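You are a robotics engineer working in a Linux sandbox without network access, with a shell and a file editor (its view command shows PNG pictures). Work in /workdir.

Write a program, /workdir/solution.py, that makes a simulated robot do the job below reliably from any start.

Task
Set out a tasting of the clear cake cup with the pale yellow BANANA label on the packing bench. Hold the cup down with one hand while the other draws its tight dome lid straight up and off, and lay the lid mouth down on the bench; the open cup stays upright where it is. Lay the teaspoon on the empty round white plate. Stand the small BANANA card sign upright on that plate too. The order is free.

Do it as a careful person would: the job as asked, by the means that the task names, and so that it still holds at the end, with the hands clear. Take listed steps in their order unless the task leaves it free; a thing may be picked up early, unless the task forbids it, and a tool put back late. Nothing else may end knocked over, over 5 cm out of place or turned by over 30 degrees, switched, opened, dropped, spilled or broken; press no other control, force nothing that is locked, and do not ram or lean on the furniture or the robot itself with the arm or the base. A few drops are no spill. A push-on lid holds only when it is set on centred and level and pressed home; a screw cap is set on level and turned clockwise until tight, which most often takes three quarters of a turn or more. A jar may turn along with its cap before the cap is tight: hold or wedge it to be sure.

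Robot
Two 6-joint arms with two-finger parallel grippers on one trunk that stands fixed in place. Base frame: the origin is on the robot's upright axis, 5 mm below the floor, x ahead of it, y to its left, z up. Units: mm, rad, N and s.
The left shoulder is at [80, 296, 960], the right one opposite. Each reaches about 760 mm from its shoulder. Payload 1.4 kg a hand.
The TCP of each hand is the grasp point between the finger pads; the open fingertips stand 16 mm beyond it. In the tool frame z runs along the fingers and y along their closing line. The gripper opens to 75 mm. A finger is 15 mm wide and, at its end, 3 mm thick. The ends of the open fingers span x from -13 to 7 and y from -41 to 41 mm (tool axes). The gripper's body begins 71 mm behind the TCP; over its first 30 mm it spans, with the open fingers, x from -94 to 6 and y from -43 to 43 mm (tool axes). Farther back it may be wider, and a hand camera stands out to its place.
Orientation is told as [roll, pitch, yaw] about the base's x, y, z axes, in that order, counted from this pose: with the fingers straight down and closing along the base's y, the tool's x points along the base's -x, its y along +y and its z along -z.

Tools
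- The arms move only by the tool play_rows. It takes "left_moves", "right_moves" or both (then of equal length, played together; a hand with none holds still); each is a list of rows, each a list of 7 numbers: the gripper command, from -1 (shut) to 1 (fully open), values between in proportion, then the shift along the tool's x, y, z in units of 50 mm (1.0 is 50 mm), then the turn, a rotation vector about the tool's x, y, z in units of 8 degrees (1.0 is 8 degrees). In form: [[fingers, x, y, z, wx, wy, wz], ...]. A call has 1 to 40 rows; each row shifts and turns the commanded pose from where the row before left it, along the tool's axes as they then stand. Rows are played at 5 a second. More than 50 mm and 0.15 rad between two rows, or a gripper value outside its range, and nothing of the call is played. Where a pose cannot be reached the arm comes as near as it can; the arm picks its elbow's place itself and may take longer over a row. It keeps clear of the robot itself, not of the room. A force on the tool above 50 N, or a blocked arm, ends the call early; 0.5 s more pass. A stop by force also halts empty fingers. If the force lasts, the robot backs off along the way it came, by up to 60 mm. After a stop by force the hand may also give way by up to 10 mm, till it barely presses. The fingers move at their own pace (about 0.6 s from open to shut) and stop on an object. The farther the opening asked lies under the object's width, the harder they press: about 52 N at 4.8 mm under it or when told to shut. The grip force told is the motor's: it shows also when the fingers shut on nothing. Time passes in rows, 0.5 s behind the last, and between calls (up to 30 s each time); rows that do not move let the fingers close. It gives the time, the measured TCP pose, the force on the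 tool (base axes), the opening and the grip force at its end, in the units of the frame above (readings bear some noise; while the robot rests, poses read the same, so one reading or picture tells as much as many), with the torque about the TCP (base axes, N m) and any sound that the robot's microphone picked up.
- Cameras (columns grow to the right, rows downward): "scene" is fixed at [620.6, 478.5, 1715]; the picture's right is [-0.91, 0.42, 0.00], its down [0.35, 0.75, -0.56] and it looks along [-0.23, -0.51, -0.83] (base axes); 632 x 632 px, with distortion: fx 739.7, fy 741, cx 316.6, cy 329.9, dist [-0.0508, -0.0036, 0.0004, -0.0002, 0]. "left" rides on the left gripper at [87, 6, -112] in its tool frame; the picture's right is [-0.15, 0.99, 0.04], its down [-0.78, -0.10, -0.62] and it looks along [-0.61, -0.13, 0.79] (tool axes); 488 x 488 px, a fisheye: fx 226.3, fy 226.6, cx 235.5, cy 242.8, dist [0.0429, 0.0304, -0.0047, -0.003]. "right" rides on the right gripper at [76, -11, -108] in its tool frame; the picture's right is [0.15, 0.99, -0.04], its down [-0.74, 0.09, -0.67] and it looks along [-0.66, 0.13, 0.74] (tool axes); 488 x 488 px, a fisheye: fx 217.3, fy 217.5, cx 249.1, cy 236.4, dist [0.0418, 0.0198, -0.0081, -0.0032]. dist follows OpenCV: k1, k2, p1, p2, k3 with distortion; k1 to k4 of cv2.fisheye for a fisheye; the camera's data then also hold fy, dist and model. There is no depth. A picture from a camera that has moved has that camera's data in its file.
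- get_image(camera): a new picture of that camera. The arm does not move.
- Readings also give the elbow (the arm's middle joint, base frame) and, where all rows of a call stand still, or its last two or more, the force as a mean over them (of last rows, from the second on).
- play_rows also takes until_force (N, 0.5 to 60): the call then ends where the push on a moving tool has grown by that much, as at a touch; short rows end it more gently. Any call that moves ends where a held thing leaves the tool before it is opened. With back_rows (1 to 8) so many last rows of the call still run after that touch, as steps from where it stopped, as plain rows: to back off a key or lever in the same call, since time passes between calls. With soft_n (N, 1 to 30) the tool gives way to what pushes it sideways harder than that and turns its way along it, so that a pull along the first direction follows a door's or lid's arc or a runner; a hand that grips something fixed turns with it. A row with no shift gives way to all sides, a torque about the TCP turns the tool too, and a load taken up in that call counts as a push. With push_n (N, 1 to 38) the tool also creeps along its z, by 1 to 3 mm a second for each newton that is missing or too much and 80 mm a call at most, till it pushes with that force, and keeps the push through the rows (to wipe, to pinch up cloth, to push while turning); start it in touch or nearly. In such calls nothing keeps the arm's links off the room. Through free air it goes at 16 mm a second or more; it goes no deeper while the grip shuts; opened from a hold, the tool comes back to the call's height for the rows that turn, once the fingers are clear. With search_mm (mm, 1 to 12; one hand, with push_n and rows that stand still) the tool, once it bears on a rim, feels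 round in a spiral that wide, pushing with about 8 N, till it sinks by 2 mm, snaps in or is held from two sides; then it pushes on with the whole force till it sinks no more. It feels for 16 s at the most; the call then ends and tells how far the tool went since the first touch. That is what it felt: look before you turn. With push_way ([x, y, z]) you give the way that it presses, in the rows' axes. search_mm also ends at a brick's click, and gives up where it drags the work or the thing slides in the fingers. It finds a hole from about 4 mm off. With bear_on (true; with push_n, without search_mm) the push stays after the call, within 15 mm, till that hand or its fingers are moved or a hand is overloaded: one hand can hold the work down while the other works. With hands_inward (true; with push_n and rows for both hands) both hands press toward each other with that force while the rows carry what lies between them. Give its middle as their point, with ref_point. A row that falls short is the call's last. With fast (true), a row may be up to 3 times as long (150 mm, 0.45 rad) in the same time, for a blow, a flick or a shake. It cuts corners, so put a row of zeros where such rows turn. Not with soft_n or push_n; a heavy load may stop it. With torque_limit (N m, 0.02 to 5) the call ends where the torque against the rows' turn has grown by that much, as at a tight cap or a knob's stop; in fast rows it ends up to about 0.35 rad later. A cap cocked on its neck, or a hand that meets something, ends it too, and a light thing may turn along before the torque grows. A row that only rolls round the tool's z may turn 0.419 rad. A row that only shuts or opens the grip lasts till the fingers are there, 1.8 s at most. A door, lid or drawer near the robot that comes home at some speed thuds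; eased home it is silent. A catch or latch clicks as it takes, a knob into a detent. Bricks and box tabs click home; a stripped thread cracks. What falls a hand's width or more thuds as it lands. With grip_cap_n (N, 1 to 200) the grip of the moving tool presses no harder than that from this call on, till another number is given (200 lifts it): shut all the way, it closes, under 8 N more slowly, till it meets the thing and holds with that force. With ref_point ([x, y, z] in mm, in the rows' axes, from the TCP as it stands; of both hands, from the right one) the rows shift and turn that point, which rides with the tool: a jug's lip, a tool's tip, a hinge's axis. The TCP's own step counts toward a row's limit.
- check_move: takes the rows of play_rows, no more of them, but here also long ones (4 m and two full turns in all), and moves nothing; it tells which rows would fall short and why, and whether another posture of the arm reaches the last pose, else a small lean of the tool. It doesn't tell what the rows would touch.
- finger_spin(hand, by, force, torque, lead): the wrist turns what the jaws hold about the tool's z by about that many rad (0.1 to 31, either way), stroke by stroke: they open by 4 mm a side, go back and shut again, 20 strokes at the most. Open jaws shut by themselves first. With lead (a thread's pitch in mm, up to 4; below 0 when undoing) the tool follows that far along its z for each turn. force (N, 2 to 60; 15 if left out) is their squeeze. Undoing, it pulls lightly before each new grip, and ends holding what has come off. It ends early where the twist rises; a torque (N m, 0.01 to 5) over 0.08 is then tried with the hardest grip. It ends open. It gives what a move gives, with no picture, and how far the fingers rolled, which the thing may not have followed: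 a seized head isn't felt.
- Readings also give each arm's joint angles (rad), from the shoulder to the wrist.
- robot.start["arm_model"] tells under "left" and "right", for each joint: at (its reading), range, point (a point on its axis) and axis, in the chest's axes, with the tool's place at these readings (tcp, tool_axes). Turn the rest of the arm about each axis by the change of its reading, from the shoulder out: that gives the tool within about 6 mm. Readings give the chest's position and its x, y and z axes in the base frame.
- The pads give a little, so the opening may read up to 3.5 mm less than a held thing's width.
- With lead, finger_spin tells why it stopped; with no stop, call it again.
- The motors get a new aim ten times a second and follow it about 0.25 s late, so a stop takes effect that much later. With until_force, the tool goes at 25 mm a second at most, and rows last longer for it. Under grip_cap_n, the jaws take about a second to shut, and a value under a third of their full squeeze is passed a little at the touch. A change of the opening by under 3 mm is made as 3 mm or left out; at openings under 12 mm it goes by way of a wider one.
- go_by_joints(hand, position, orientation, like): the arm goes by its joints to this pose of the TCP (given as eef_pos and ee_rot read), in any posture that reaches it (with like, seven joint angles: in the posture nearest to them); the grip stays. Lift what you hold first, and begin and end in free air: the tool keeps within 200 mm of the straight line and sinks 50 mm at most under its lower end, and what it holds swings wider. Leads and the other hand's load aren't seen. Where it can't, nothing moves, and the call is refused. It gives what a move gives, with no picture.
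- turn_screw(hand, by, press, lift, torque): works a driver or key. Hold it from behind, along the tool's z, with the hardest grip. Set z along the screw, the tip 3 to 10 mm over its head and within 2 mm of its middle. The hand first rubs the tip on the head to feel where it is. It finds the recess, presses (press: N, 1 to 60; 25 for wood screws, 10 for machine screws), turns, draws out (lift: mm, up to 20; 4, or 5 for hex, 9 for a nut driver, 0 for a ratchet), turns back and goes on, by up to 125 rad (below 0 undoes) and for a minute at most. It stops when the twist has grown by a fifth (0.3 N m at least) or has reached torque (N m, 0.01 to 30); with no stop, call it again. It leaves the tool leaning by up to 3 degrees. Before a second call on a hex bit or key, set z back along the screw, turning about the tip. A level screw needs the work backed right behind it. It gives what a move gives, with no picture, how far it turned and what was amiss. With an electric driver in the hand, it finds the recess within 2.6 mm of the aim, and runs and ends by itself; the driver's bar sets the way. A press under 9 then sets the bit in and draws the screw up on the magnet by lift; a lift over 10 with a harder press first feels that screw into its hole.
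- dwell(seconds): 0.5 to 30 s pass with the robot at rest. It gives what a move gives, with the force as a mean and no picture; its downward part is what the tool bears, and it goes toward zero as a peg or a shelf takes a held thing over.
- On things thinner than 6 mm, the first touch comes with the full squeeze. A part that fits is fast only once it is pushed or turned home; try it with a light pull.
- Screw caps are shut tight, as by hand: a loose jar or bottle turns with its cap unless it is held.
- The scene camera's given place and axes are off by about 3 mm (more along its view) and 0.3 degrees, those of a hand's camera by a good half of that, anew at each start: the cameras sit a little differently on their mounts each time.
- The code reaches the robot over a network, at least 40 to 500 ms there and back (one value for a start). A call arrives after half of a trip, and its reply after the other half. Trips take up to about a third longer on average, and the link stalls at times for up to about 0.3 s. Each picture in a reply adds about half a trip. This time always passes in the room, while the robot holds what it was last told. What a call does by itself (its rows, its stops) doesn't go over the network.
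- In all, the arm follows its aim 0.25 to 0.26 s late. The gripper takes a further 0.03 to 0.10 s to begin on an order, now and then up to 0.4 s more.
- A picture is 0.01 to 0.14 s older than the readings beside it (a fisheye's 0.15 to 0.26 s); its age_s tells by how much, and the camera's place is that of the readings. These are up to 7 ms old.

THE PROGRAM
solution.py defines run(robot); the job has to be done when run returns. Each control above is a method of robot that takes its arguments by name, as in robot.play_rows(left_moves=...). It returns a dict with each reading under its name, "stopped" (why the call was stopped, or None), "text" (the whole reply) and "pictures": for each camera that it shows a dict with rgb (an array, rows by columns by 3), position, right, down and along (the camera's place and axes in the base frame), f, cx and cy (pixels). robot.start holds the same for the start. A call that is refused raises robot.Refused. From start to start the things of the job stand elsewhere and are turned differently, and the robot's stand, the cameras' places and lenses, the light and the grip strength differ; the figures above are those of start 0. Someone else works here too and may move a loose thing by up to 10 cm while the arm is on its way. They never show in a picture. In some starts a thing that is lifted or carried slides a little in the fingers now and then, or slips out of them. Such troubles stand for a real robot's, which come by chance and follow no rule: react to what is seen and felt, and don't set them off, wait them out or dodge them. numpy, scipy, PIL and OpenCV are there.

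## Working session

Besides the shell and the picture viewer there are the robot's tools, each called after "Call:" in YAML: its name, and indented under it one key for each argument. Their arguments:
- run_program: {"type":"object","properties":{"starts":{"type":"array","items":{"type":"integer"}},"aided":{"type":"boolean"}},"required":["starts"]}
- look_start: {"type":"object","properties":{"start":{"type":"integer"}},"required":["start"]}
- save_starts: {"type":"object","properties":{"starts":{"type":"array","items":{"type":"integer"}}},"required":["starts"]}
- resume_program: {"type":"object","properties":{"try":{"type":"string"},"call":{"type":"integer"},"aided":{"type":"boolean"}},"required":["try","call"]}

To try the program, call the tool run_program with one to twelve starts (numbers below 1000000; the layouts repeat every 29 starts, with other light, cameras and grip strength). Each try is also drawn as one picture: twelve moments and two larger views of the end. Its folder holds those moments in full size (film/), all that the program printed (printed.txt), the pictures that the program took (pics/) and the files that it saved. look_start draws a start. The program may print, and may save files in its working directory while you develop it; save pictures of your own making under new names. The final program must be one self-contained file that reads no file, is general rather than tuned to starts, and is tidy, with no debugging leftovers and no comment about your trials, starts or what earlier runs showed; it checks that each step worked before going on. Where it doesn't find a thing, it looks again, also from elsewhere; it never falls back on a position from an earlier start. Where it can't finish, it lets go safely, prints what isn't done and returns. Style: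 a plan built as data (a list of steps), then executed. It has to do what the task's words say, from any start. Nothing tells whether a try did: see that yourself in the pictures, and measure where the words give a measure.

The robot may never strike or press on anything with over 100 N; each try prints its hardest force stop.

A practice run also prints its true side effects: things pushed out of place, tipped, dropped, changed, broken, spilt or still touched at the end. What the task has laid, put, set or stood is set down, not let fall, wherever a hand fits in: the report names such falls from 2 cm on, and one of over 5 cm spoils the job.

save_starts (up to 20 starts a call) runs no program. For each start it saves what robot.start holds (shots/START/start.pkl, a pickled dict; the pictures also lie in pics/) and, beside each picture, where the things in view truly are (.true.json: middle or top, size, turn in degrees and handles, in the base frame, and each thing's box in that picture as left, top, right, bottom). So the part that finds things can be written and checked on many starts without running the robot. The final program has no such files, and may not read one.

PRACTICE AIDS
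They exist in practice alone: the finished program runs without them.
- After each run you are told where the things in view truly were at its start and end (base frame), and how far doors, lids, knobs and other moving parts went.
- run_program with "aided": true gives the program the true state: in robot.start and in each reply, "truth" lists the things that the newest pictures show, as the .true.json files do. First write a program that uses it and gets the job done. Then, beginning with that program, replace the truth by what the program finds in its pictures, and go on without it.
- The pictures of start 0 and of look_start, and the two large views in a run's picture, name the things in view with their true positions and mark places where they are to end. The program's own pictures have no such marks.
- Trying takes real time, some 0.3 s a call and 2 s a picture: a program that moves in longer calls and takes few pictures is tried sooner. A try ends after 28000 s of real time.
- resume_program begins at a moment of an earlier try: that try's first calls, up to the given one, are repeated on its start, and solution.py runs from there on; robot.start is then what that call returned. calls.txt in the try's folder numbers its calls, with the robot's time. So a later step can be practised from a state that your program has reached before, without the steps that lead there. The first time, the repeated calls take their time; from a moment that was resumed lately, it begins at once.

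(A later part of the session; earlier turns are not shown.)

```bash
cd /workdir; wc -l src/*; cat src/00_head.py src/10_geometry.py src/20_camera.py src/30_fit.py
```

```text
   11 src/00_head.py
  189 src/10_geometry.py
   95 src/20_camera.py
  118 src/30_fit.py
  158 src/35_shapes.py
   86 src/40_find.py
  144 src/50_arms.py
   65 src/60_bench.py
  106 src/65_survey.py
   82 src/70_transfer.py
   81 src/75_handle.py
  161 src/80_lid.py
   54 src/90_plan.py
 1350 total
"""Set out a tasting: spoon onto the plate, lid off the banana cake cup, sign onto the plate."""
from collections import namedtuple
from contextlib import suppress
from copy import copy
from dataclasses import dataclass
from functools import partial
from typing import Callable

import cv2
import numpy as np
from scipy.spatial.transform import Rotation


# ---------------------------------------------------------------- geometry

UP = np.array([0.0, 0.0, 1.0])


def norm(v):
    return np.linalg.norm(v, axis=-1)


def unit(v):
    return np.asarray(v, float) / (norm(v)[..., None] + 1e-12)


def heading(degrees):
    a = np.radians(degrees)
    return np.stack([np.cos(a), np.sin(a), np.zeros_like(a)], -1)


def azimuth(v):
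    return np.degrees(np.arctan2(v[..., 1], v[..., 0]))


def wrap(degrees):
    return (degrees + 180) % 360 - 180


def turn(axis, degrees):
    """Rotation matrices about the axis 'x', 'y' or 'z'."""
    a = np.radians(degrees)
    i, j, k = {'x': (0, 1, 2), 'y': (1, 2, 0), 'z': (2, 0, 1)}[axis]
    m = np.zeros(np.shape(a) + (3, 3))
    m[..., i, i] = 1
    m[..., j, j] = m[..., k, k] = np.cos(a)
    m[..., k, j] = np.sin(a)
    m[..., j, k] = -np.sin(a)
    return m


def from_rotvec(v):
    return Rotation.from_rotvec(v).as_matrix()


def to_rotvec(m):
    return Rotation.from_matrix(m).as_rotvec()


def vector(x, y, z):
    return np.stack(np.broadcast_arrays(x, y, z), -1).astype(float)


def combinations(*values):
    return [g.ravel() for g in np.meshgrid(*values, indexing='ij')]


class Pose:
    """A rigid placement, or an array of them: position p and axes R (in columns)."""

    def __init__(self, p=(0, 0, 0), R=np.eye(3)):
        shape = np.broadcast_shapes(np.shape(p)[:-1], np.shape(R)[:-2])
        self.p = np.broadcast_to(p, shape + (3,)).astype(float)
        self.R = np.broadcast_to(R, shape + (3, 3)).astype(float)

    def __matmul__(self, other):
        return Pose(self.p + (self.R @ other.p[..., None])[..., 0], self.R @ other.R)

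    def __getitem__(self, index):
        return Pose(self.p[index], self.R[index])

    def inverse(self):
        back = np.swapaxes(self.R, -1, -2)
        return Pose(-(back @ self.p[..., None])[..., 0], back)

    def place(self, points):
        """Points given in this pose's axes, told in the outer frame."""
        if np.ndim(points) == 1:
            return self.p + self.R @ np.asarray(points, float)
        return self.p[..., None, :] + points @ np.swapaxes(self.R, -1, -2)

    def shifted(self, v):
        return Pose(self.p + v, self.R)

    def raised(self, mm):
        return self.shifted(UP * mm)

    def toward(self, other, share):
        swing = to_rotvec(self.R.T @ other.R)
        return Pose(self.p + share * (other.p - self.p), self.R @ from_rotvec(share * swing))

    def gap(self, other):
        """Distance (mm) and angle (degrees) to another pose."""
        return norm(other.p - self.p), np.degrees(norm(to_rotvec(self.R.T @ other.R)))

    @property
    def yaw(self):
        return azimuth(self.R[..., 0])

    @property
    def tilt(self):
        return np.degrees(np.arccos(np.clip(self.R[..., 2, 2], -1, 1)))


def upright(p, yaw=0.0):
    return Pose(p, turn('z', yaw))


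# ---------------------------------------------------------------- the arms' kinematics

SHOULDER = {'left': np.array([60.0, 300.0, 960.0]), 'right': np.array([60.0, -300.0, 960.0])}
SHOULDER_OUT, UPPER_ARM, FOREARM, WRIST_LINK = 20.0, 264.0, 252.2, 73.9
FOREARM_KINK = 13.76
WRIST_TO_TCP = np.array([44.0, 0.0, 166.3])
LEVEL_AHEAD = np.array([[0.0, 0.0, 1.0], [0.0, 1.0, 0.0], [-1.0, 0.0, 0.0]])
# Joints, in degrees and alike for both arms: swing, shoulder, elbow bend, wrist pitch, yaw, roll.
JOINT_MIN = np.array([-120.0, -60.0, 8.0, -87.0, -86.0, -117.0])
JOINT_MAX = np.array([120.0, 117.0, 155.0, 87.0, 86.0, 117.0])
JOINT_STIFFNESS = np.array([80.0, 80.0, 80.0, 12.0, 12.0, 12.0]) * 1e3  # N mm / rad


def pointing(toward, down, roll=0.0):
    """Tool axes with the fingers toward an azimuth and below level; roll 0 has the camera underneath."""
    return turn('z', toward) @ turn('y', down) @ turn('x', roll) @ LEVEL_AHEAD


def tool_pose(side, joints):
    swing, shoulder, bend, pitch, yaw, roll = np.moveaxis(np.asarray(joints, float), -1, 0)
    slopes = shoulder - 90, shoulder - 90 + bend, shoulder - 90 + bend + FOREARM_KINK + pitch
    links = list(zip((UPPER_ARM, FOREARM, WRIST_LINK), np.radians(slopes)))
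    out = SHOULDER_OUT + sum(length * np.cos(a) for length, a in links)
    drop = sum(length * np.sin(a) for length, a in links)
    axes = turn('y', slopes[2]) @ turn('z', yaw) @ turn('x', roll) @ LEVEL_AHEAD
    return upright(SHOULDER[side], swing) @ Pose(vector(out, 0, -drop), axes) @ Pose(WRIST_TO_TCP)


def joints_for(side, pose):
    """Joint angles for tool poses; beyond the arm's length the elbow's bend comes out negative."""
    wrist = pose.p - pose.R @ WRIST_TO_TCP - SHOULDER[side]
    swing = azimuth(wrist)
    m = turn('z', -swing) @ pose.R @ LEVEL_AHEAD.T
    slope = np.arctan2(-m[..., 2, 0], m[..., 0, 0])
    yaw = np.arcsin(np.clip(m[..., 1, 0], -1, 1))
    roll = np.arctan2(-m[..., 1, 2], m[..., 1, 1])
    out = norm(wrist[..., :2]) - SHOULDER_OUT - WRIST_LINK * np.cos(slope)
    rise = wrist[..., 2] + WRIST_LINK * np.sin(slope)
    span = np.hypot(out, rise)
    bend = np.arccos(np.clip((span ** 2 - UPPER_ARM ** 2 - FOREARM ** 2) / (2 * UPPER_ARM * FOREARM), -1, 1))
    upper = -np.arctan2(rise, out) - np.arctan2(FOREARM * np.sin(bend), UPPER_ARM + FOREARM * np.cos(bend))
    upper, bend, slope, yaw, roll = np.degrees([upper, bend, slope, yaw, roll])
    beyond = np.maximum(span - UPPER_ARM - FOREARM, 0)
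    return np.stack([swing, upper + 90, bend - beyond, slope - upper - bend - FOREARM_KINK, yaw, roll], -1)


def slack(side, pose):
    """Degrees to spare at the tightest joint; negative where the pose is out of reach."""
    joints = joints_for(side, pose)
    return np.minimum(joints - JOINT_MIN, JOINT_MAX - joints).min(-1)


def within_limits(joints):
    straight = max(JOINT_MIN[2] - max(joints[2], 0), 0)
    return np.clip(joints - straight * np.array([0, 0.5, 0, 0.5, 0, 0]), JOINT_MIN, JOINT_MAX)


def jacobian(side, joints):
    """The TCP's shift (mm) and turn (rad) for a radian of each joint, in columns."""
    here, nudged = tool_pose(side, joints), tool_pose(side, joints + np.degrees(1e-4) * np.eye(6))
    return np.c_[nudged.p - here.p, to_rotvec(nudged.R @ here.R.T)].T / 1e-4


def deflection(side, joints, force, moment):
    """How far (degrees) the soft joints must be commanded past their place to exert this at the TCP."""
    return np.degrees(np.r_[force, moment] @ jacobian(side, joints) / JOINT_STIFFNESS)


def hand_parts(opening):
    """Points on the two fingers, the gripper's body, the wrist and the camera, in tool axes."""
    sections = (16, -13, 3), (-2, -25, 11), (-20, -42, 19), (-38, -85, 27), (-55, -88, 28)
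    finger = np.array([(x, opening / 2 + y, z) for z, back, thickness in sections
                       for x in np.linspace(back, 7, 2 + (7 - back) // 25) for y in (0, thickness)])
    body = vector(*combinations((-94, -44, 6), (-43, 0, 43), (-71, -101)))
    around, back = combinations(np.arange(0, 360, 45), (-135, -175))
    wrist = vector(-44, 0, back) + 33 * heading(around)
    camera = vector(*combinations((70, 98), (-20, 20), (-126, -102)))
    return [finger, finger * (1, -1, 1), body, wrist, camera]


def hand_points(opening):
    return np.concatenate(hand_parts(opening))


# ---------------------------------------------------------------- pictures

def blur(image, sigma):
    return cv2.GaussianBlur(image.astype(np.float32), (0, 0), sigma)


def disc(radius):
    size = 2 * int(round(radius)) + 1
    return cv2.getStructuringElement(cv2.MORPH_ELLIPSE, (size, size))


def sample(image, pixels):
    shape = pixels.shape[:-1]
    at = pixels.astype(np.float32).reshape(-1, shape[-1], 2)
    values = cv2.remap(image, at[..., 0], at[..., 1], cv2.INTER_LINEAR, borderMode=cv2.BORDER_REPLICATE)
    return values.reshape(shape + image.shape[2:])


def picture_layers(rgb):
    colours = np.log(blur(rgb, 0.7) + 12)
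    light, (red, green, blue) = colours.mean(-1), cv2.split(colours)
    background = np.log(cv2.medianBlur(rgb, 53).astype(np.float32) + 12)
    unlike = np.tanh((np.abs(colours - background).mean(-1) / 0.3) ** 2)
    busy = np.tanh((cv2.morphologyEx(blur(light, 0.6), cv2.MORPH_GRADIENT, disc(1)) / 0.25) ** 2)
    return {'light': light, 'green': green, 'blue': blue, 'warm': red - blue, 'yellow': 2 * green - 1.5 * blue,
            'lemon': 3.5 * green - 2.5 * red - blue, 'unlike': cv2.morphologyEx(unlike, cv2.MORPH_CLOSE, disc(3)),
            'busy': cv2.erode(cv2.dilate(busy, disc(4)), disc(5))}


class View:
    """One picture, its camera's geometry, and the layers in which things are sought."""

    def __init__(self, picture):
        self.rgb = np.ascontiguousarray(picture['rgb'], np.uint8)
        axes = np.array([picture['right'], picture['down'], picture['along']]).T
        self.camera = Pose(picture['position'], Rotation.from_matrix(axes).as_matrix())
        self.focal = np.array([picture['f'], picture.get('fy', picture['f'])])
        self.centre = np.array([picture['cx'], picture['cy']])
        self.lens = np.array(picture.get('dist', np.zeros(5)))
        self.fisheye = picture.get('model') == 'fisheye'
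        self.layers = picture_layers(self.rgb)
        self.unhidden = np.zeros(self.rgb.shape[:2], np.float32)
        self.unhidden[3:-3, 3:-3] = 1
        if self.fisheye:
            self.unhidden *= cv2.erode((blur(self.rgb.max(-1), 1) > 9).astype(np.uint8), disc(5))

    def pixels(self, points):
        seen = (points - self.camera.p) @ self.camera.R
        k = self.lens
        if self.fisheye:
            radius = norm(seen[..., :2]) + 1e-9
            angle = np.arctan2(radius, seen[..., 2])
            stretch = np.polyval([k[3], k[2], k[1], k[0], 1], np.minimum(angle ** 2, 1.9))
            flat = seen[..., :2] * (angle * stretch / radius)[..., None]
        else:
            flat = seen[..., :2] / np.maximum(seen[..., 2:], 1)
            square = np.minimum(np.sum(flat ** 2, -1, keepdims=True), 1.5)
            skew = np.array([k[3], k[2]])
            flat = flat * (np.polyval([k[4], k[1], k[0], 1], square) + 2 * (flat @ skew)[..., None]) + square * skew
        return flat * self.focal + self.centre

    def cells(self, points):
        cells = np.clip(self.pixels(points).round(), 0, np.array(self.unhidden.shape[::-1]) - 1).astype(int)
        return cells[..., 1], cells[..., 0]

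    def at(self, image, points):
        return image[self.cells(points)]

    def outline(self, points):
        return cv2.convexHull(np.clip(self.pixels(points), -3000, 3000).round().astype(np.int32))

    def hide(self, points, margin=3):
        """Marks the part of the picture that a convex body covers."""
        if np.max((points - self.camera.p) @ self.camera.R[:, 2]) > 0:
            hull = self.outline(points)
            cv2.fillConvexPoly(self.unhidden, hull, 0)
            cv2.polylines(self.unhidden, [hull], True, 0, 2 * margin + 1)

    def without(self, solids):
        view = copy(self)
        view.unhidden = self.unhidden.copy()
        for points in solids:
            view.hide(points)
        return view

    def shows(self, places):
        """Whether things at these places would be in plain sight, and large enough to be told."""
        return (norm(places - self.camera.p) < 2.4 * self.focal[0]) & (self.at(self.unhidden, places + UP * 20) > 0)

    def grounded(self, pose, level):
        """The upright pose at this level that lies on the same line of sight."""
        ray = pose.p - self.camera.p
        return upright(pose.p + ray * (level - pose.p[2]) / ray[2], pose.yaw)


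# ---------------------------------------------------------------- fitting a shape's edges to a picture

# An edge shows in one layer as a 'step' (lighter inside), a 'border' (lighter on either side) or a 'ridge'.
Edge = namedtuple('Edge', 'points tangents layer kind contrast weight')
# Quality is the share of the shape's edges that the picture bears out beyond chance; parts tells it for each edge.
Sighting = namedtuple('Sighting', 'pose quality parts')


def lathe(*profile):
    return np.concatenate([radius * heading(np.arange(0, 360, 5)) + UP * z for radius, z in profile])


def along(line, step):
    """Evenly spaced points on a polyline, and its tangents there."""
    lengths = np.r_[0, np.cumsum(norm(np.diff(line, axis=0)))]
    marks = np.arange(step / 2, lengths[-1], step) + np.array([[-step / 3], [0], [step / 3]])
    before, points, after = np.stack([np.interp(marks, lengths, axis) for axis in np.transpose(line)], -1)
    return points, unit(after - before)


def around(loop, step):
    return along(np.r_[loop, loop[:1]], step)


def flattened(points, eye):
    ahead = unit(UP * 30 - eye)
    across = unit(np.cross((0.01, 0.02, 1), ahead))
    seen = (points - eye) @ np.c_[across, np.cross(ahead, across), ahead]
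    return (1000 * seen[:, :2] / np.maximum(seen[:, 2:], 1)).astype(np.float32)


def silhouette(solid, eye, step):
    return around(solid[cv2.convexHull(flattened(solid, eye), returnPoints=False)[:, 0]], step)


def beside(solid, eye, points, tangents):
    """The part of an edge that lies outside a convex solid's silhouette."""
    hull = cv2.convexHull(flattened(solid, eye))
    keep = np.array([cv2.pointPolygonTest(hull, spot.tolist(), True) < -8 for spot in flattened(points, eye)])
    return points[keep], tangents[keep]


def edge_peaks(view, edge, pixels, normals, span):
    """How well the picture shows this kind of edge along each normal, in half pixels up to `span` either way."""
    lines = pixels[:, None] + np.arange(-span - 3, span + 3.1, 0.5)[:, None] * normals[:, None]
    sideways = (normals[:, ::-1] * (-1, 1))[:, None]
    values = np.mean([sample(view.layers[edge.layer], lines + k * sideways) for k in (-1.3, 0, 1.3)], 0)
    if edge.kind == 'ridge':
        signal = values[:, 5:-5] - np.maximum(values[:, :-10], values[:, 10:])
    else:
        signal = values[:, 3:-7] - values[:, 7:-3]
    signal = (np.abs(signal) if edge.kind == 'border' else signal) / edge.contrast
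    middle = signal[:, 1:-1]
    peaks = (middle >= signal[:, :-2]) & (middle > signal[:, 2:]) & (middle > 0)
    return peaks * middle ** 2 / (1 + middle ** 2) * sample(view.unhidden, lines[:, 6:-6])


def widened(peaks, width):
    wide = peaks.copy()
    for k in range(1, min(int(2.5 * width) + 1, peaks.shape[1])):
        fade = np.exp(-0.5 * (k / width) ** 2)
        np.maximum(wide[:, k:], peaks[:, :-k] * fade, out=wide[:, k:])
        np.maximum(wide[:, :-k], peaks[:, k:] * fade, out=wide[:, :-k])
    wide[:, [0, -1]] = 0
    return wide


def pixel_spread(slopes, covariance):
    return np.median(np.sqrt(np.sum(slopes @ covariance * slopes, 1)))


def best_change(peaks, weights, slopes, covariance, penalty):
    """Cross-entropy search for the small change of pose that lays the most edge points on peaks."""
    dice = np.random.default_rng(0)
    mean, (count, length) = np.zeros(6), peaks.shape
    for _ in range(14):
        table = widened(peaks, max(1.4, 0.7 * pixel_spread(slopes, covariance)))
        trials = mean + dice.standard_normal((500, 6)) @ np.linalg.cholesky(covariance).T
        trials[0] = mean
        columns = 2 * trials @ slopes.T + (length - 1) / 2
        support = sample(table, np.stack(np.broadcast_arrays(columns, np.arange(count)), -1))
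        best = trials[np.argsort(penalty(trials) - support @ weights)[:50]]
        scatter = best - (0.6 * best.mean(0) + 0.4 * mean)
        mean, covariance = best.mean(0), scatter.T @ scatter / len(best) + 0.05 * covariance
    return mean, support[0] - table[:, [1, 2, -3, -2]].mean(1)


def fit(view, shape, pose, shift=7.0, lean=2.0, spin=6.0):
    """Refines a pose, known to about so many mm and degrees, on the edges that `shape(eye)` predicts."""
    sway = np.r_[np.cross(np.eye(3), pose.p - view.camera.p).T, np.eye(3)] * (0.04 if view.fisheye else 0.005)
    prior = np.diag(np.r_[shift, shift, min(shift, 7), np.radians([lean, lean, spin])] ** 2) + sway @ sway.T
    stiffness, total = np.linalg.inv(prior), np.zeros(6)

    def penalty(changes):
        return 0.5 * np.sum((changes + total) @ stiffness * (changes + total), 1)

    for narrowing in (1, 0.3, 0.12):
        edges = shape(pose.inverse().place(view.camera.p))
        owner = np.repeat(np.arange(len(edges)), [len(edge.points) for edge in edges])
        points = pose.place(np.concatenate([edge.points for edge in edges]))
        tangents = np.concatenate([edge.tangents for edge in edges]) @ pose.R.T
        pixels = view.pixels(points)
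        normals = unit(view.pixels(points + 0.1 * tangents) - pixels)[:, ::-1] * (1, -1)
        drift = np.sum((view.pixels(points + 0.1 * np.eye(3)[:, None]) - pixels) * normals, -1).T / 0.1
        slopes = np.c_[drift, np.cross(points - pose.p, drift)]
        span = int(np.clip(2.5 * narrowing * pixel_spread(slopes, prior), 8, 60))
        peaks = np.concatenate([edge_peaks(view, edges[k], pixels[owner == k], normals[owner == k], span)
                                for k in np.unique(owner)]).astype(np.float32)
        weights = np.array([edge.weight for edge in edges])[owner]
        change, support = best_change(peaks, weights, slopes, prior * narrowing ** 2, penalty)
        pose = Pose(pose.p + change[:3], from_rotvec(change[3:]) @ pose.R)
        total += change
    shown = sample(view.unhidden, pixels)
    quality = support @ weights / max(shown @ weights, 0.5 * weights.sum())
    parts = np.bincount(owner, support, len(edges)) / np.maximum(np.bincount(owner, shown, len(edges)), 6)
    return Sighting(pose, quality, parts)
```

```bash
cd /workdir; cat src/35_shapes.py src/40_find.py
```

```text
# ---------------------------------------------------------------- the things' shapes, with their origins underneath

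# The cup's x points to the label. The lid's shape is told in the cup's axes.
LID_MOUTH, CAKE_TOP, LID_TOP, LID_RADIUS = 57.0, 64.0, 93.0, 55.5
CUP_WALL = lathe((44.5, 0), (46.5, 2), (49.8, 56))
CUP_RIM = lathe((53, 55), (53, 56.5))
FLANGE = lathe((54, 54.8), (54, 58.8), (53, 59.8))
CAKE = lathe((37.6, 4), (39.8, 12), (40, 35), (37.5, 50), (30.6, 60), (22, 64))
LABEL = vector((17, 27, 36, 43.5, 48, 50.7), -1.3, (94.8, 94.8, 88, 80, 71, 63))
MIRROR = np.array([1, -1, 1])

PLATE_RADIUS, PLATE_HEIGHT, PLATE_FLOOR = 100.0, 20.0, 9.0
PLATE_RIM = lathe((PLATE_RADIUS, PLATE_HEIGHT - 1))

# The spoon's x points to its bowl.
SPOON_BOWL = lathe((1, 9.5), (0.97, 7.5), (0.8, 3.5), (0.4, 0.5)) * (22.5, 14.2, 1) + (47, 0, 0)
SPOON_SIDE = vector((22, 10, -10, -40, -62, -70), (1.5, 1.5, 2.3, 3.4, 4, 2), (10.2, 12.5, 9.2, 3.5, 3, 3))
SPOON_HANDLE = np.r_[SPOON_SIDE * MIRROR, SPOON_SIDE[::-1]]
SPOON_OUTLINE = np.r_[SPOON_HANDLE, heading(np.arange(160, -161, -20)) * (22.5, 14.2, 0) + (47, 0, 9)]

# The sign's card runs along its x and leans back, toward its y, over the foot.
SIGN_LEAN = 15.5
SIGN_CARD = vector((-43.5, -43.5, 43.5, 43.5), (-13, 0, 0, -13), (3, 49, 49, 3))
SIGN_FOOT = vector((-43.5, -43.5, 43.5, 43.5), (-13, 14.5, 14.5, -13), 3)


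def lid_edges(eye):
    return [Edge(*around(lathe((28, 92.4)), 4), 'blue', 'ridge', 0.04, 0.6),
            Edge(*silhouette(FLANGE, eye, 4), 'blue', 'step', 0.05, 1.0)]


def open_cup_edges(eye, rim=CUP_RIM):
    return [Edge(*silhouette(rim, eye, 4), 'blue', 'step', 0.05, 1.0),
            Edge(*beside(rim, eye, *silhouette(CUP_WALL, eye, 4)), 'blue', 'step', 0.05, 1.0),
            Edge(*silhouette(CAKE, eye, 4), 'warm', 'step', 0.15, 0.6)]


def cup_edges(eye):
    return lid_edges(eye)[:1] + open_cup_edges(eye, FLANGE)


def plate_edges(eye):
    return [Edge(*silhouette(PLATE_RIM, eye, 5), 'light', 'step', 0.1, 1.0)]


def spoon_edges(eye):
    outline = np.concatenate([silhouette(SPOON_BOWL, eye, 2.2), beside(SPOON_BOWL, eye, *along(SPOON_HANDLE, 3.5))], 1)
    return [Edge(*outline, 'unlike', 'step', 0.25, 0.5), Edge(*outline, 'busy', 'step', 0.25, 0.6),
            Edge(*outline, 'light', 'border', 0.15, 0.4)]


def sign_edges(eye):
    edges = []
    for a, b, weight in zip(SIGN_CARD, SIGN_CARD[1:], (0.7, 1.0, 0.7)):
        points, tangents = along(np.array([a, b]), 3)
        half = 1.9 * unit(np.cross(b - a, eye - a))
        edges.append(Edge(np.r_[points + half, points - half], np.r_[-tangents, tangents], 'blue', 'step', 0.06, weight))
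    return edges + [Edge(*along(SIGN_CARD[[0, 3]], 3), 'blue', 'border', 0.06, 0.7),
                    Edge(*beside(SIGN_CARD, eye, *along(SIGN_FOOT, 3)), 'blue', 'border', 0.04, 0.7)]


def surroundings(view, layer, pose):
    return np.median(view.at(view.layers[layer], pose.place(lathe((60, 0), (80, 0)))))


def stands_out(view, layer, pose, points, percentile=50):
    """How much more of a layer these points of a thing show than its surroundings."""
    return np.percentile(view.at(view.layers[layer], pose.place(points)), percentile) - surroundings(view, layer, pose)


def ramp(value, low, high):
    return np.clip((value - low) / (high - low), 0, 1)


def label_scores(view, pose, turns):
    """For each further turn of the lid: how much the label's place looks like a light, lemon strip."""
    middle, tangents = along(LABEL, 1.5)
    poses = pose @ upright((0, 0, 0), turns)
    sight = unit(poses.inverse().place(view.camera.p)[:, None] - middle)
    facing = np.abs(np.sum(np.cross(tangents, (0, 1, 0)) * sight, -1)) + 0.1

    def strips(layer, *offsets):
        values = [sample(view.layers[layer], view.pixels(poses.place(middle + (0, y, 0)))) for y in offsets]
        return np.array(values) - surroundings(view, layer, pose)

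    margins = strips('green', -5.5, 5.5).min(0)
    contrast = np.clip(margins - strips('green', -9.5, 9.5).mean(0), -0.15, 0.15)
    lemon = np.maximum(strips('lemon', -5, -2, 2, 5), 0).mean(0)
    return np.average(np.maximum(margins, -0.15) + contrast + 2 * lemon, 1, facing)


def turned_to_label(views, thing, pose):
    turns = np.arange(360)
    scores = sum(label_scores(view, thing.fit(view, pose, 6).pose, turns) for view in views if view.shows(pose.p))
    return pose @ upright((0, 0, 0), turns[np.argmax(scores)])


def label_colours(view, pose):
    return ramp(label_scores(view, pose, np.arange(0, 360, 4)).max(), 0.05, 0.25)


def cake_colours(view, pose):
    return ramp(stands_out(view, 'warm', pose, lathe((15, 35), (30, 35)), 70), 0.1, 0.25)


def cup_colours(view, pose):
    return cake_colours(view, pose) * label_colours(view, pose)


def plate_colours(view, pose):
    light = view.at(view.layers['light'], pose.place(np.array([lathe((80, 15)), lathe((130, 0))])))
    return ramp(np.median(light[0] - light[1]), 0.03, 0.12)


def spoon_colours(view, pose):
    bowl = lathe((0.2, 8), (0.5, 8), (0.8, 8)) * (22.5, 14.2, 1) + (47, 0, 0)
    dark, bright = stands_out(view, 'light', pose, bowl, (15, 95))
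    colourless = ramp(stands_out(view, 'warm', pose, bowl, 70), 0.3, 0.15)
    return ramp(dark, -0.2, -0.5) * ramp(bright - dark, 0.15, 0.45) * colourless


def sign_colours(view, pose):
    """The card is yellow from the front and plain from behind, and its rim is light."""
    x, z = combinations(np.arange(-36, 37, 8), (8, 16, 24, 32))
    front = -turn('x', -SIGN_LEAN)[:, 1] @ unit(pose.inverse().place(view.camera.p) - SIGN_CARD.mean(0))
    yellow = stands_out(view, 'warm', pose, vector(x, (z - 49) * np.tan(np.radians(SIGN_LEAN)), z), 65)
    face = ramp(yellow, 0.05, 0.2) if front > 0.15 else ramp(yellow, 0.25, 0.1) if front < 0 else 1
    return face * ramp(stands_out(view, 'light', pose, along(SIGN_CARD[1:3], 3)[0], 25), -0.9, -0.3)


@dataclass(eq=False)
class Thing:
    name: str
    shape: Callable  # the edges that it shows to an eye, given in its own axes
    colours: Callable  # how well the colours in a view bear out a pose, from 0 to 1
    solid: np.ndarray
    sketch: list  # a few edges that look alike from every side
    yaws: np.ndarray
    least_quality: float

    def fit(self, view, pose, shift):
        return fit(view, self.shape, pose, shift, spin=6 if len(self.yaws) > 1 else 0.1)


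CUP = Thing('banana cake cup', cup_edges, cup_colours, lathe((46, 0), (LID_RADIUS, 58), (46, 78), (28, LID_TOP)),
            [Edge(*around(lathe((54, 57))[::-1], 24), 'blue', 'step', 0.04, 1.0),
             Edge(*around(lathe((39, 35))[::-1], 24), 'warm', 'step', 0.1, 1.5)], np.zeros(1), 0.2)
OPEN_CUP = Thing('open cup', open_cup_edges, cake_colours, lathe((46, 0), (53, 56), (30, CAKE_TOP)), CUP.sketch, np.zeros(1), 0.2)
LID = Thing('lid', lid_edges, label_colours, lathe((LID_RADIUS, 57), (46, 78), (28, LID_TOP)), CUP.sketch[:1], np.zeros(1), 0.2)
PLATE = Thing('plate', plate_edges, plate_colours, lathe((95, 0), (PLATE_RADIUS + 2, PLATE_HEIGHT)),
              [Edge(*around(PLATE_RIM[::-1], 16), 'light', 'step', 0.1, 1.0)], np.zeros(1), 0.45)
SPOON = Thing('teaspoon', spoon_edges, spoon_colours, SPOON_OUTLINE,
              [Edge(*around(SPOON_OUTLINE, 11), 'unlike', 'step', 0.2, 1.0)], np.arange(0, 360, 8), 0.2)
SIGN = Thing('sign', sign_edges, sign_colours, np.r_[SIGN_CARD, SIGN_FOOT],
             [Edge(*along(SIGN_CARD, 11), 'blue', 'ridge', 0.03, 1.0),
              Edge(*around(SIGN_CARD, 13), 'yellow', 'border', 0.04, 1.0)], np.arange(0, 360, 10), 0.2)


# ---------------------------------------------------------------- finding things in a picture

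def bare_surface(view, places):
    """The pixels that show the light, even surface on which most of these places lie."""
    light = blur(np.log(cv2.medianBlur(view.rgb, 5).mean(-1) + 12), 1)
    even = (cv2.morphologyEx(light, cv2.MORPH_GRADIENT, disc(2)) < 0.085) & (view.unhidden > 0)
    count, regions = cv2.connectedComponents(cv2.erode(even.astype(np.uint8), disc(2)), connectivity=4)
    hits = view.at(regions, places)
    sizes = np.bincount(hits, minlength=count) * (np.arange(count) > 0)
    shades = np.bincount(hits, view.at(light, places), count) / np.maximum(np.bincount(hits, minlength=count), 1)
    main = np.argmax(sizes * np.exp(shades))
    alike = (sizes > 0.1 * sizes[main]) & (np.abs(shades - shades[main]) < 0.25)
    return cv2.dilate(alike[regions].astype(np.float32), disc(3))


def edge_maps(view, edge, tolerance):
    """For 16 directions of its normal: how well this kind of edge shows near each pixel, beyond the clutter there."""
    column, row = np.meshgrid(*[np.arange(-8.0, 9.0)] * 2)
    maps = []
    for x, y, _ in heading(np.arange(16) * 22.5):
        across, lengthwise = x * column + y * row, x * row - y * column
        bells = [np.exp(-0.5 * ((across - offset) / 0.7) ** 2 - 0.5 * (lengthwise / 3) ** 2)
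                 for offset in ((0, -3, 3) if edge.kind == 'ridge' else (-1.5, 1.5))]
        inside, *outside = [cv2.filter2D(view.layers[edge.layer], -1, bell / bell.sum()) for bell in bells]
        signal = (inside - np.max(outside, 0)) / edge.contrast
        signal = (signal if edge.kind == 'border' else np.maximum(signal, 0)) ** 2
        maps.append(cv2.dilate(signal / (1 + signal) * view.unhidden, disc(tolerance)))
    return np.array(maps) - 0.5 * blur(np.mean(maps, 0), 2 * tolerance)


def likely_poses(view, thing, places, calm):
    """For each yaw, the few distinct places at which the thing's sketch suits the picture best, with scores."""
    scores = np.zeros((len(thing.yaws), len(places)))
    slopes = np.moveaxis(view.pixels(places + np.eye(3)[:, None]) - view.pixels(places), 0, 1)
    for edge in thing.sketch:
        maps = edge_maps(view, edge, 3)
        for score, axes in zip(scores, turn('z', thing.yaws)):
            direction = np.round(azimuth(edge.tangents @ axes.T @ slopes) / 22.5 - 4).astype(int) % 16
            row, column = view.cells(places[:, None] + edge.points @ axes.T)
            score += edge.weight * calm * maps[direction, row, column].sum(1)
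    for score, yaw in zip(scores, thing.yaws):
        for _ in range(5):
            if score.max(initial=0) > 0:
                place = places[np.argmax(score)]
                yield score.max(), upright(place, yaw)
                score[norm(places - place) < 40] = 0


def foreground(view, bare):
    """The pixels within the bare surface's bounds that show something else."""
    bounds = np.zeros(bare.shape, np.uint8)
    if bare.any():
        cv2.fillConvexPoly(bounds, cv2.convexHull(cv2.findNonZero(bare)), 1)
    light = blur(view.layers['light'], 0.8)
    lines = cv2.morphologyEx(light, cv2.MORPH_GRADIENT, disc(1)) > 0.06
    return np.argwhere(cv2.erode(bounds * view.unhidden, disc(3)) * (bare == 0) * lines)[:, ::-1]


def explained(view, thing, pose, clutter):
    """The share of the foreground in and near the thing's outline that lies within it."""
    corners = view.outline(pose.place(thing.solid))[:, 0]
    outward = unit(np.roll(corners, -1, 0) - corners)[:, ::-1] * (1, -1)
    clutter = clutter[np.all((clutter > corners.min(0) - 25) & (clutter < corners.max(0) + 25), 1)]
    outside = (clutter @ outward.T - np.sum(corners * outward, 1)).max(1)
    return (np.sum(outside < 4) + 20) / (np.sum(outside < 25) + 20)


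def search(view, thing, places):
    """Sightings of a thing that may stand at any of these places, the best first."""
    places = places[view.shows(places)]
    bare = bare_surface(view, places)
    clutter, calm = np.zeros((0, 2)), np.ones(len(places))
    if thing is not PLATE:
        ring = view.cells(places[:, None] + lathe((75, 10))[::3])
        clutter, calm = foreground(view, bare), bare[ring].sum(1) / (view.unhidden[ring].sum(1) + 2)

    def trust(pose):
        return thing.colours(view, pose) * explained(view, thing, pose, clutter)

    guesses = sorted(likely_poses(view, thing, places[calm > 0.25], calm[calm > 0.25] ** 0.5),
                     key=lambda guess: -guess[0] * (trust(guess[1]) + 0.1))
    sightings = [thing.fit(view, pose, 4) for _, pose in guesses[:10]]
    sightings = [sighting._replace(quality=sighting.quality * trust(sighting.pose)) for sighting in sightings]
    return sorted(sightings, key=lambda sighting: -sighting.quality)
```

```bash
cd /workdir; cat src/50_arms.py src/60_bench.py src/65_survey.py
```

```text
# ---------------------------------------------------------------- moving the arms

FULL_OPENING = 75.0
FULL_SQUEEZE = 200.0
ROWS_PER_CALL = 40
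NO_LOAD = np.zeros((0, 3))


class Setback(Exception):
    """A step did not go as it should."""


class Slip(Setback):
    """What a hand held has left it."""


class Body:
    """The robot with its newest readings."""

    def __init__(self, robot):
        self.robot = robot
        self.readings = robot.start
        self.sounds = ''
        self.left, self.right = self.arms = Arm(self, 'left'), Arm(self, 'right')

    def play(self, paths, **options):
        """Plays equally long lists of commanded poses, one for each arm that moves."""
        moves = {f'{arm.side}_moves': arm.rows(path) for arm, path in paths.items()}
        try:
            self.readings = self.robot.play_rows(**moves, **options)
        except self.robot.Refused as refusal:
            raise Setback(f'a move was refused: {refusal}') from refusal
        stopped = self.readings['stopped']
        self.sounds += str(self.readings.get('heard') or '')
        for arm, path in paths.items():
            fell_short = any(key.startswith(f'{arm.side} hand out of reach') for key in self.readings)
            arm.command = arm.pose if stopped or fell_short else path[-1]
            if stopped and 'left the tool' in stopped and f'({arm.side} hand)' in stopped:
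                arm.load = NO_LOAD
        if stopped:
            raise (Slip if 'left the tool' in stopped else Setback)(f'a move was stopped: {stopped}')

    def view(self, camera):
        view = View(self.robot.get_image(camera=camera)['pictures'][camera])
        for arm in self.arms:
            own = arm.side == camera
            for part in hand_parts(arm.width)[:3 if own else None]:
                view.hide(arm.pose.place(part), 3 if own else 8)
        return view


class Arm:
    def __init__(self, body, side):
        self.body, self.side = body, side
        self.command = self.pose
        self.opening = self.width
        self.load = NO_LOAD  # points on what it carries, in tool axes
        self.loaded_at = None

    def reading(self, name):
        return self.body.readings[f'{self.side}_{name}']

    @property
    def pose(self):
        axes = Rotation.from_euler('xyz', self.reading('ee_rot')).as_matrix() @ np.diag([-1, 1, -1])
        return Pose(self.reading('eef_pos'), axes)

    @property
    def width(self):
        return self.reading('width')

    def view(self):
        return self.body.view(self.side)

    def rows(self, path):
        fingers = float(np.clip(2 * self.opening / FULL_OPENING - 1, -1, 1))
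        steps = [before.inverse() @ after for before, after in zip([self.command] + path, path)]
        return [[fingers, *(step.p / 50).tolist(), *(np.degrees(to_rotvec(step.R)) / 8).tolist()] for step in steps]

    def follow(self, way, pace):
        """Moves the commanded pose through the given ones, by at most `pace` mm a row."""
        way = [self.command] + way
        gaps = np.array([a.gap(b) for a, b in zip(way, way[1:])])
        marks = np.r_[0, np.cumsum(np.maximum(gaps[:, 0] / pace, gaps[:, 1] / min(7.5, pace / 2)) + 1e-6)]
        stops = np.interp(np.linspace(0, marks[-1], int(np.ceil(marks[-1])) + 1)[1:], marks, np.arange(len(way)))
        legs = np.minimum(stops.astype(int), len(way) - 2)
        path = [way[leg].toward(way[leg + 1], stop - leg) for leg, stop in zip(legs, stops)]
        for first in range(0, len(path), ROWS_PER_CALL):
            self.body.play({self: path[first:first + ROWS_PER_CALL]})

    def glide(self, target, pace=10.0):
        """Goes straight to a pose, allowing for the lag that the joints have now."""
        aim = Pose(self.command.p + target.p - self.pose.p, target.R @ self.pose.R.T @ self.command.R)
        self.follow([tool_pose(self.side, within_limits(joints_for(self.side, aim)))], pace)

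    def reach(self, target, within=1.5, pace=10.0, nudges=8):
        """Goes to a pose and nudges the sticking joints till the readings show it there (mm and degrees)."""
        if slack(self.side, target) < -40:
            raise Setback(f'a place is beyond the {self.side} arm')
        if max(self.pose.gap(target)) > 8:
            self.glide(target, pace)
        per_degree = np.radians([1, 1, 1, *np.degrees([1, 1, 1])])[:, None]
        for _ in range(nudges):
            if max(self.pose.gap(target)) < within or norm(self.reading('wrist_force')) > 20:
                break
            joints = within_limits(joints_for(self.side, self.command))
            slopes = jacobian(self.side, joints) * per_degree
            miss = np.r_[target.p - self.pose.p, np.degrees(to_rotvec(target.R @ self.pose.R.T))]
            nudge = np.linalg.solve(slopes.T @ slopes + 0.25 * np.eye(6), slopes.T @ miss)
            self.follow([tool_pose(self.side, within_limits(joints + 0.85 * nudge))], pace)

    def travel(self, target, floor, pace=35.0):
        """Swings to a pose by the joints, raised at the shoulder so that hand and load pass above `floor(points)`."""
        ends = [within_limits(joints_for(self.side, pose)) for pose in (self.command, target)]
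        joints = np.linspace(*ends, 25)
        lifts = np.arange(40.0)[:, None] * np.array([0, -1, 0, 0, 0, 0])
        points = tool_pose(self.side, joints[:, None] + lifts).place(np.r_[hand_points(self.width), self.load])
        needed = np.argmax(np.all(points[..., 2] >= floor(points), -1), 1)
        arch = np.minimum(np.maximum.accumulate(needed), np.maximum.accumulate(needed[::-1])[::-1])
        joints = joints + lifts[arch]
        joints = np.r_[np.linspace(ends[0], joints[0], 6), joints, np.linspace(joints[-1], ends[1], 6)]
        self.follow([tool_pose(self.side, q) for q in joints], pace)

    def touch_down(self, target):
        """Lowers the hand toward a pose, and a little beyond if need be, till it stops sinking."""
        heights = [self.pose.p[2]]
        while len(heights) < 18 and heights[-1] > target.p[2] - 25:
            drift = np.clip(0.4 * (target.p - self.pose.p), -1, 1)
            self.follow([self.command.shifted((drift[0], drift[1], -3.5))], 3.5)
            heights.append(self.pose.p[2])
            slack_taken_up = heights[0] - heights[-1] > 4 or len(heights) > 7
            if slack_taken_up and len(heights) > 2 and heights[-3] - heights[-1] < 2:
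                return heights
        return heights

    def grip(self, opening, squeeze=FULL_SQUEEZE):
        self.opening = opening
        with suppress(Slip):
            self.body.play({self: [self.command] * 2}, grip_cap_n=squeeze)

    def budge(self, shift, pace=5.0):
        self.follow([self.command.shifted(shift)], pace)


# ---------------------------------------------------------------- what is known of the bench

MAP_CORNER, MAP_SHAPE, CELL = np.array([200.0, -750.0]), (110, 225), 6.0
USUAL_LEVEL, CLUTTER_HEIGHT = 900.0, 110.0


def map_cells(points):
    cells = np.clip(((points[..., :2] - MAP_CORNER) / CELL).round(), 0, np.array(MAP_SHAPE) - 1).astype(np.int32)
    return cells[..., 0], cells[..., 1]


def footprint(points):
    hull = cv2.convexHull(np.stack(map_cells(points)[::-1], -1))
    return cv2.fillConvexPoly(np.zeros(MAP_SHAPE, np.float32), hull, 1)


class Bench:
    """The height of the top, the poses of the things of the job, and maps of what is bare and what is cluttered."""

    def __init__(self):
        self.level = USUAL_LEVEL
        self.poses = {}
        self.lid_is_off = False
        self.bare = np.zeros(MAP_SHAPE, np.float32)
        self.cluttered = np.zeros(MAP_SHAPE, np.float32)

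    @property
    def places(self):
        x, y = np.indices(MAP_SHAPE) * CELL + MAP_CORNER[:, None, None]
        return vector(x, y, self.level)

    def places_in_reach(self):
        places = self.places
        nearest = np.min([norm(places - shoulder) for shoulder in SHOULDER.values()], 0)
        return places[(nearest < 720) & (places[..., 0] > 280)]

    def over_plate(self, points):
        return norm((points - self.poses[PLATE].p)[..., :2]) < PLATE_RADIUS

    def skyline(self, margin, ignored=()):
        """A function that tells the height of whatever stands within `margin` of points, over the top."""
        heights = CLUTTER_HEIGHT * self.cluttered
        for thing, pose in self.poses.items():
            if thing not in ignored:
                solid = pose.place(thing.solid)
                heights = np.maximum(heights, footprint(solid) * (solid[:, 2].max() - self.level))
        heights = cv2.dilate(heights, disc(margin / CELL))
        return lambda points: heights[map_cells(points)]

    def high_road(self, points):
        return self.level + CLUTTER_HEIGHT

    def low_road(self, points):
        return self.level + 25 + self.skyline(25)(points)

    def crowding(self, points, ignored=()):
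        """A cost for each set of points that grows as they come near other things."""
        cost = 0
        for margin, weight in ((0, 80), (12, 40), (24, 15), (36, 5)):
            heights = self.skyline(margin, ignored)(points)
            depth = np.where(heights > 0, self.level + heights + margin / 2 - points[..., 2], 0)
            cost = cost + weight * ramp(depth.max(-1), 0, 10)
        return cost


# ---------------------------------------------------------------- surveying the bench

SURE, LIKELY = 0.5, 0.25
# For the left and the right hand: where they wait out of the scene camera's way, and from where they look.
PARKED = Pose((380, 330, 1130), pointing(-20, 57)), Pose((380, -330, 1130), pointing(20, 57))
LOOKOUTS = [(Pose((465, 170, 1075), pointing(-15, 64)), Pose((445, -270, 1075), pointing(15, 64))),
            (Pose((520, 290, 1090), pointing(-35, 68)), Pose((500, -170, 1090), pointing(-15, 68))),
            (Pose((430, 90, 1060), pointing(10, 60)), Pose((480, -400, 1060), pointing(45, 64)))]


def look_around(body, bench, lookouts):
    for arm, pose in zip(body.arms, PARKED):
        arm.opening = FULL_OPENING
        arm.travel(pose, bench.high_road)
    views = [body.view('scene')]
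    for arm, pose, parked in zip(body.arms, lookouts, PARKED):
        arm.travel(pose, bench.high_road)
        views.append(arm.view())
        arm.travel(parked, bench.high_road)
    return views


def line_up(views, bench):
    """Finds the plate and the top's height, and turns the hands' views so that they agree on them.

    Returns the views that have a free sight of the plate.
    """
    plates = {view: seen for view in views for seen in search(view, PLATE, bench.places_in_reach())[:1]
              if seen.quality > PLATE.least_quality}
    if not plates:
        raise Setback('the plate is not to be seen')
    middle = next(iter(plates.values())).pose.p
    for view, (pose, *_) in plates.items():
        if view.fisheye:
            eye = view.camera.p
            swing, _ = Rotation.align_vectors([unit(middle - eye), UP], [unit(pose.p - eye), pose.R[:, 2]])
            view.camera = Pose(middle + swing.apply(eye - pose.p), swing.as_matrix() @ view.camera.R)
    bench.level, bench.poses[PLATE] = middle[2], upright(middle)
    return [view for view, seen in plates.items() if view.fisheye or seen.quality > 0.75]


def chart(views, bench):
    """Maps the bare top, and as clutter whatever else lies behind its front edge and is not a thing of the job."""
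    plate, bench.bare = bench.poses[PLATE], np.zeros(MAP_SHAPE, np.float32)
    for view in views:
        view = view.without([plate.place(PLATE.solid)])
        places = bench.places_in_reach()
        bare = bare_surface(view, places[view.shows(places) & (np.abs(places - plate.p)[:, 0] < 120)])
        bench.bare = np.maximum(bench.bare, view.at(bare, bench.places) * view.shows(bench.places))
    known = sum(cv2.dilate(footprint(pose.place(thing.solid)), disc(5)) for thing, pose in bench.poses.items())
    others = np.maximum.accumulate(bench.bare) * (bench.bare + known == 0)
    bench.cluttered = cv2.morphologyEx(others, cv2.MORPH_OPEN, disc(3))


def resting_level(bench, thing, place):
    return bench.level + PLATE_FLOOR * bench.over_plate(place) - LID_MOUTH * (thing is LID)


def confirm(views, bench, thing, pose):
    """The sum of what all views bear out of a thing at about this pose, and its pose in the best of them."""
    sightings = [Sighting(pose, 0.0, None)]
    for view in views:
        if view.shows(pose.place(thing.solid.mean(0))):
            seen = thing.fit(view, pose, 7)
            sightings.append(Sighting(view.grounded(seen.pose, resting_level(bench, thing, pose.p)),
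                                      seen.quality * thing.colours(view, seen.pose), None))
    best = max(sightings, key=lambda seen: seen.quality)
    return best._replace(quality=sum(seen.quality for seen in sightings), parts=[round(s.quality, 2) for s in sightings[1:]])


def candidates(views, bench, thing):
    """Sightings of a thing anywhere on the top or on the plate."""
    places = bench.places_in_reach()
    on_plate = bench.over_plate(places)
    others = {other: pose.place(other.solid) for other, pose in bench.poses.items() if other is not thing}
    for view in views:
        for region, hidden in ((places[~on_plate], others), (places[on_plate], others.keys() - {PLATE})):
            region[:, 2] = resting_level(bench, thing, region)
            for seen in search(view.without(others[other] for other in hidden), thing, region)[:3]:
                if seen.quality > 0.08:
                    pose = view.grounded(seen.pose, region[0, 2])
                    echo = confirm([other for other in views if other is not view], bench, thing, pose)
                    yield Sighting(pose, seen.quality + 0.7 * echo.quality, (views.index(view), round(seen.quality, 2), echo.parts))


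def locate(views, bench, thing):
    """Notes where a thing is now, if it is to be seen."""
    seen = [confirm(views, bench, thing, bench.poses.pop(thing))] if thing in bench.poses else []
    if not seen or seen[0].quality < SURE:
        seen += candidates(views, bench, thing)
    best = max(seen, key=lambda sighting: sighting.quality, default=None)
    if best and best.quality > LIKELY:
        bench.poses[thing] = best.pose


def survey(body, bench, lookouts):
    """Brings what is known of the bench up to date."""
    views = look_around(body, bench, lookouts)
    unblocked = line_up(views, bench)
    for thing in (*((OPEN_CUP, LID) if bench.lid_is_off else (CUP,)), SPOON, SIGN):
        locate(views, bench, thing)
    for thing in bench.poses.keys() & {CUP, LID}:
        bench.poses[thing] = turned_to_label(views, thing, bench.poses[thing])
    chart(unblocked, bench)
```

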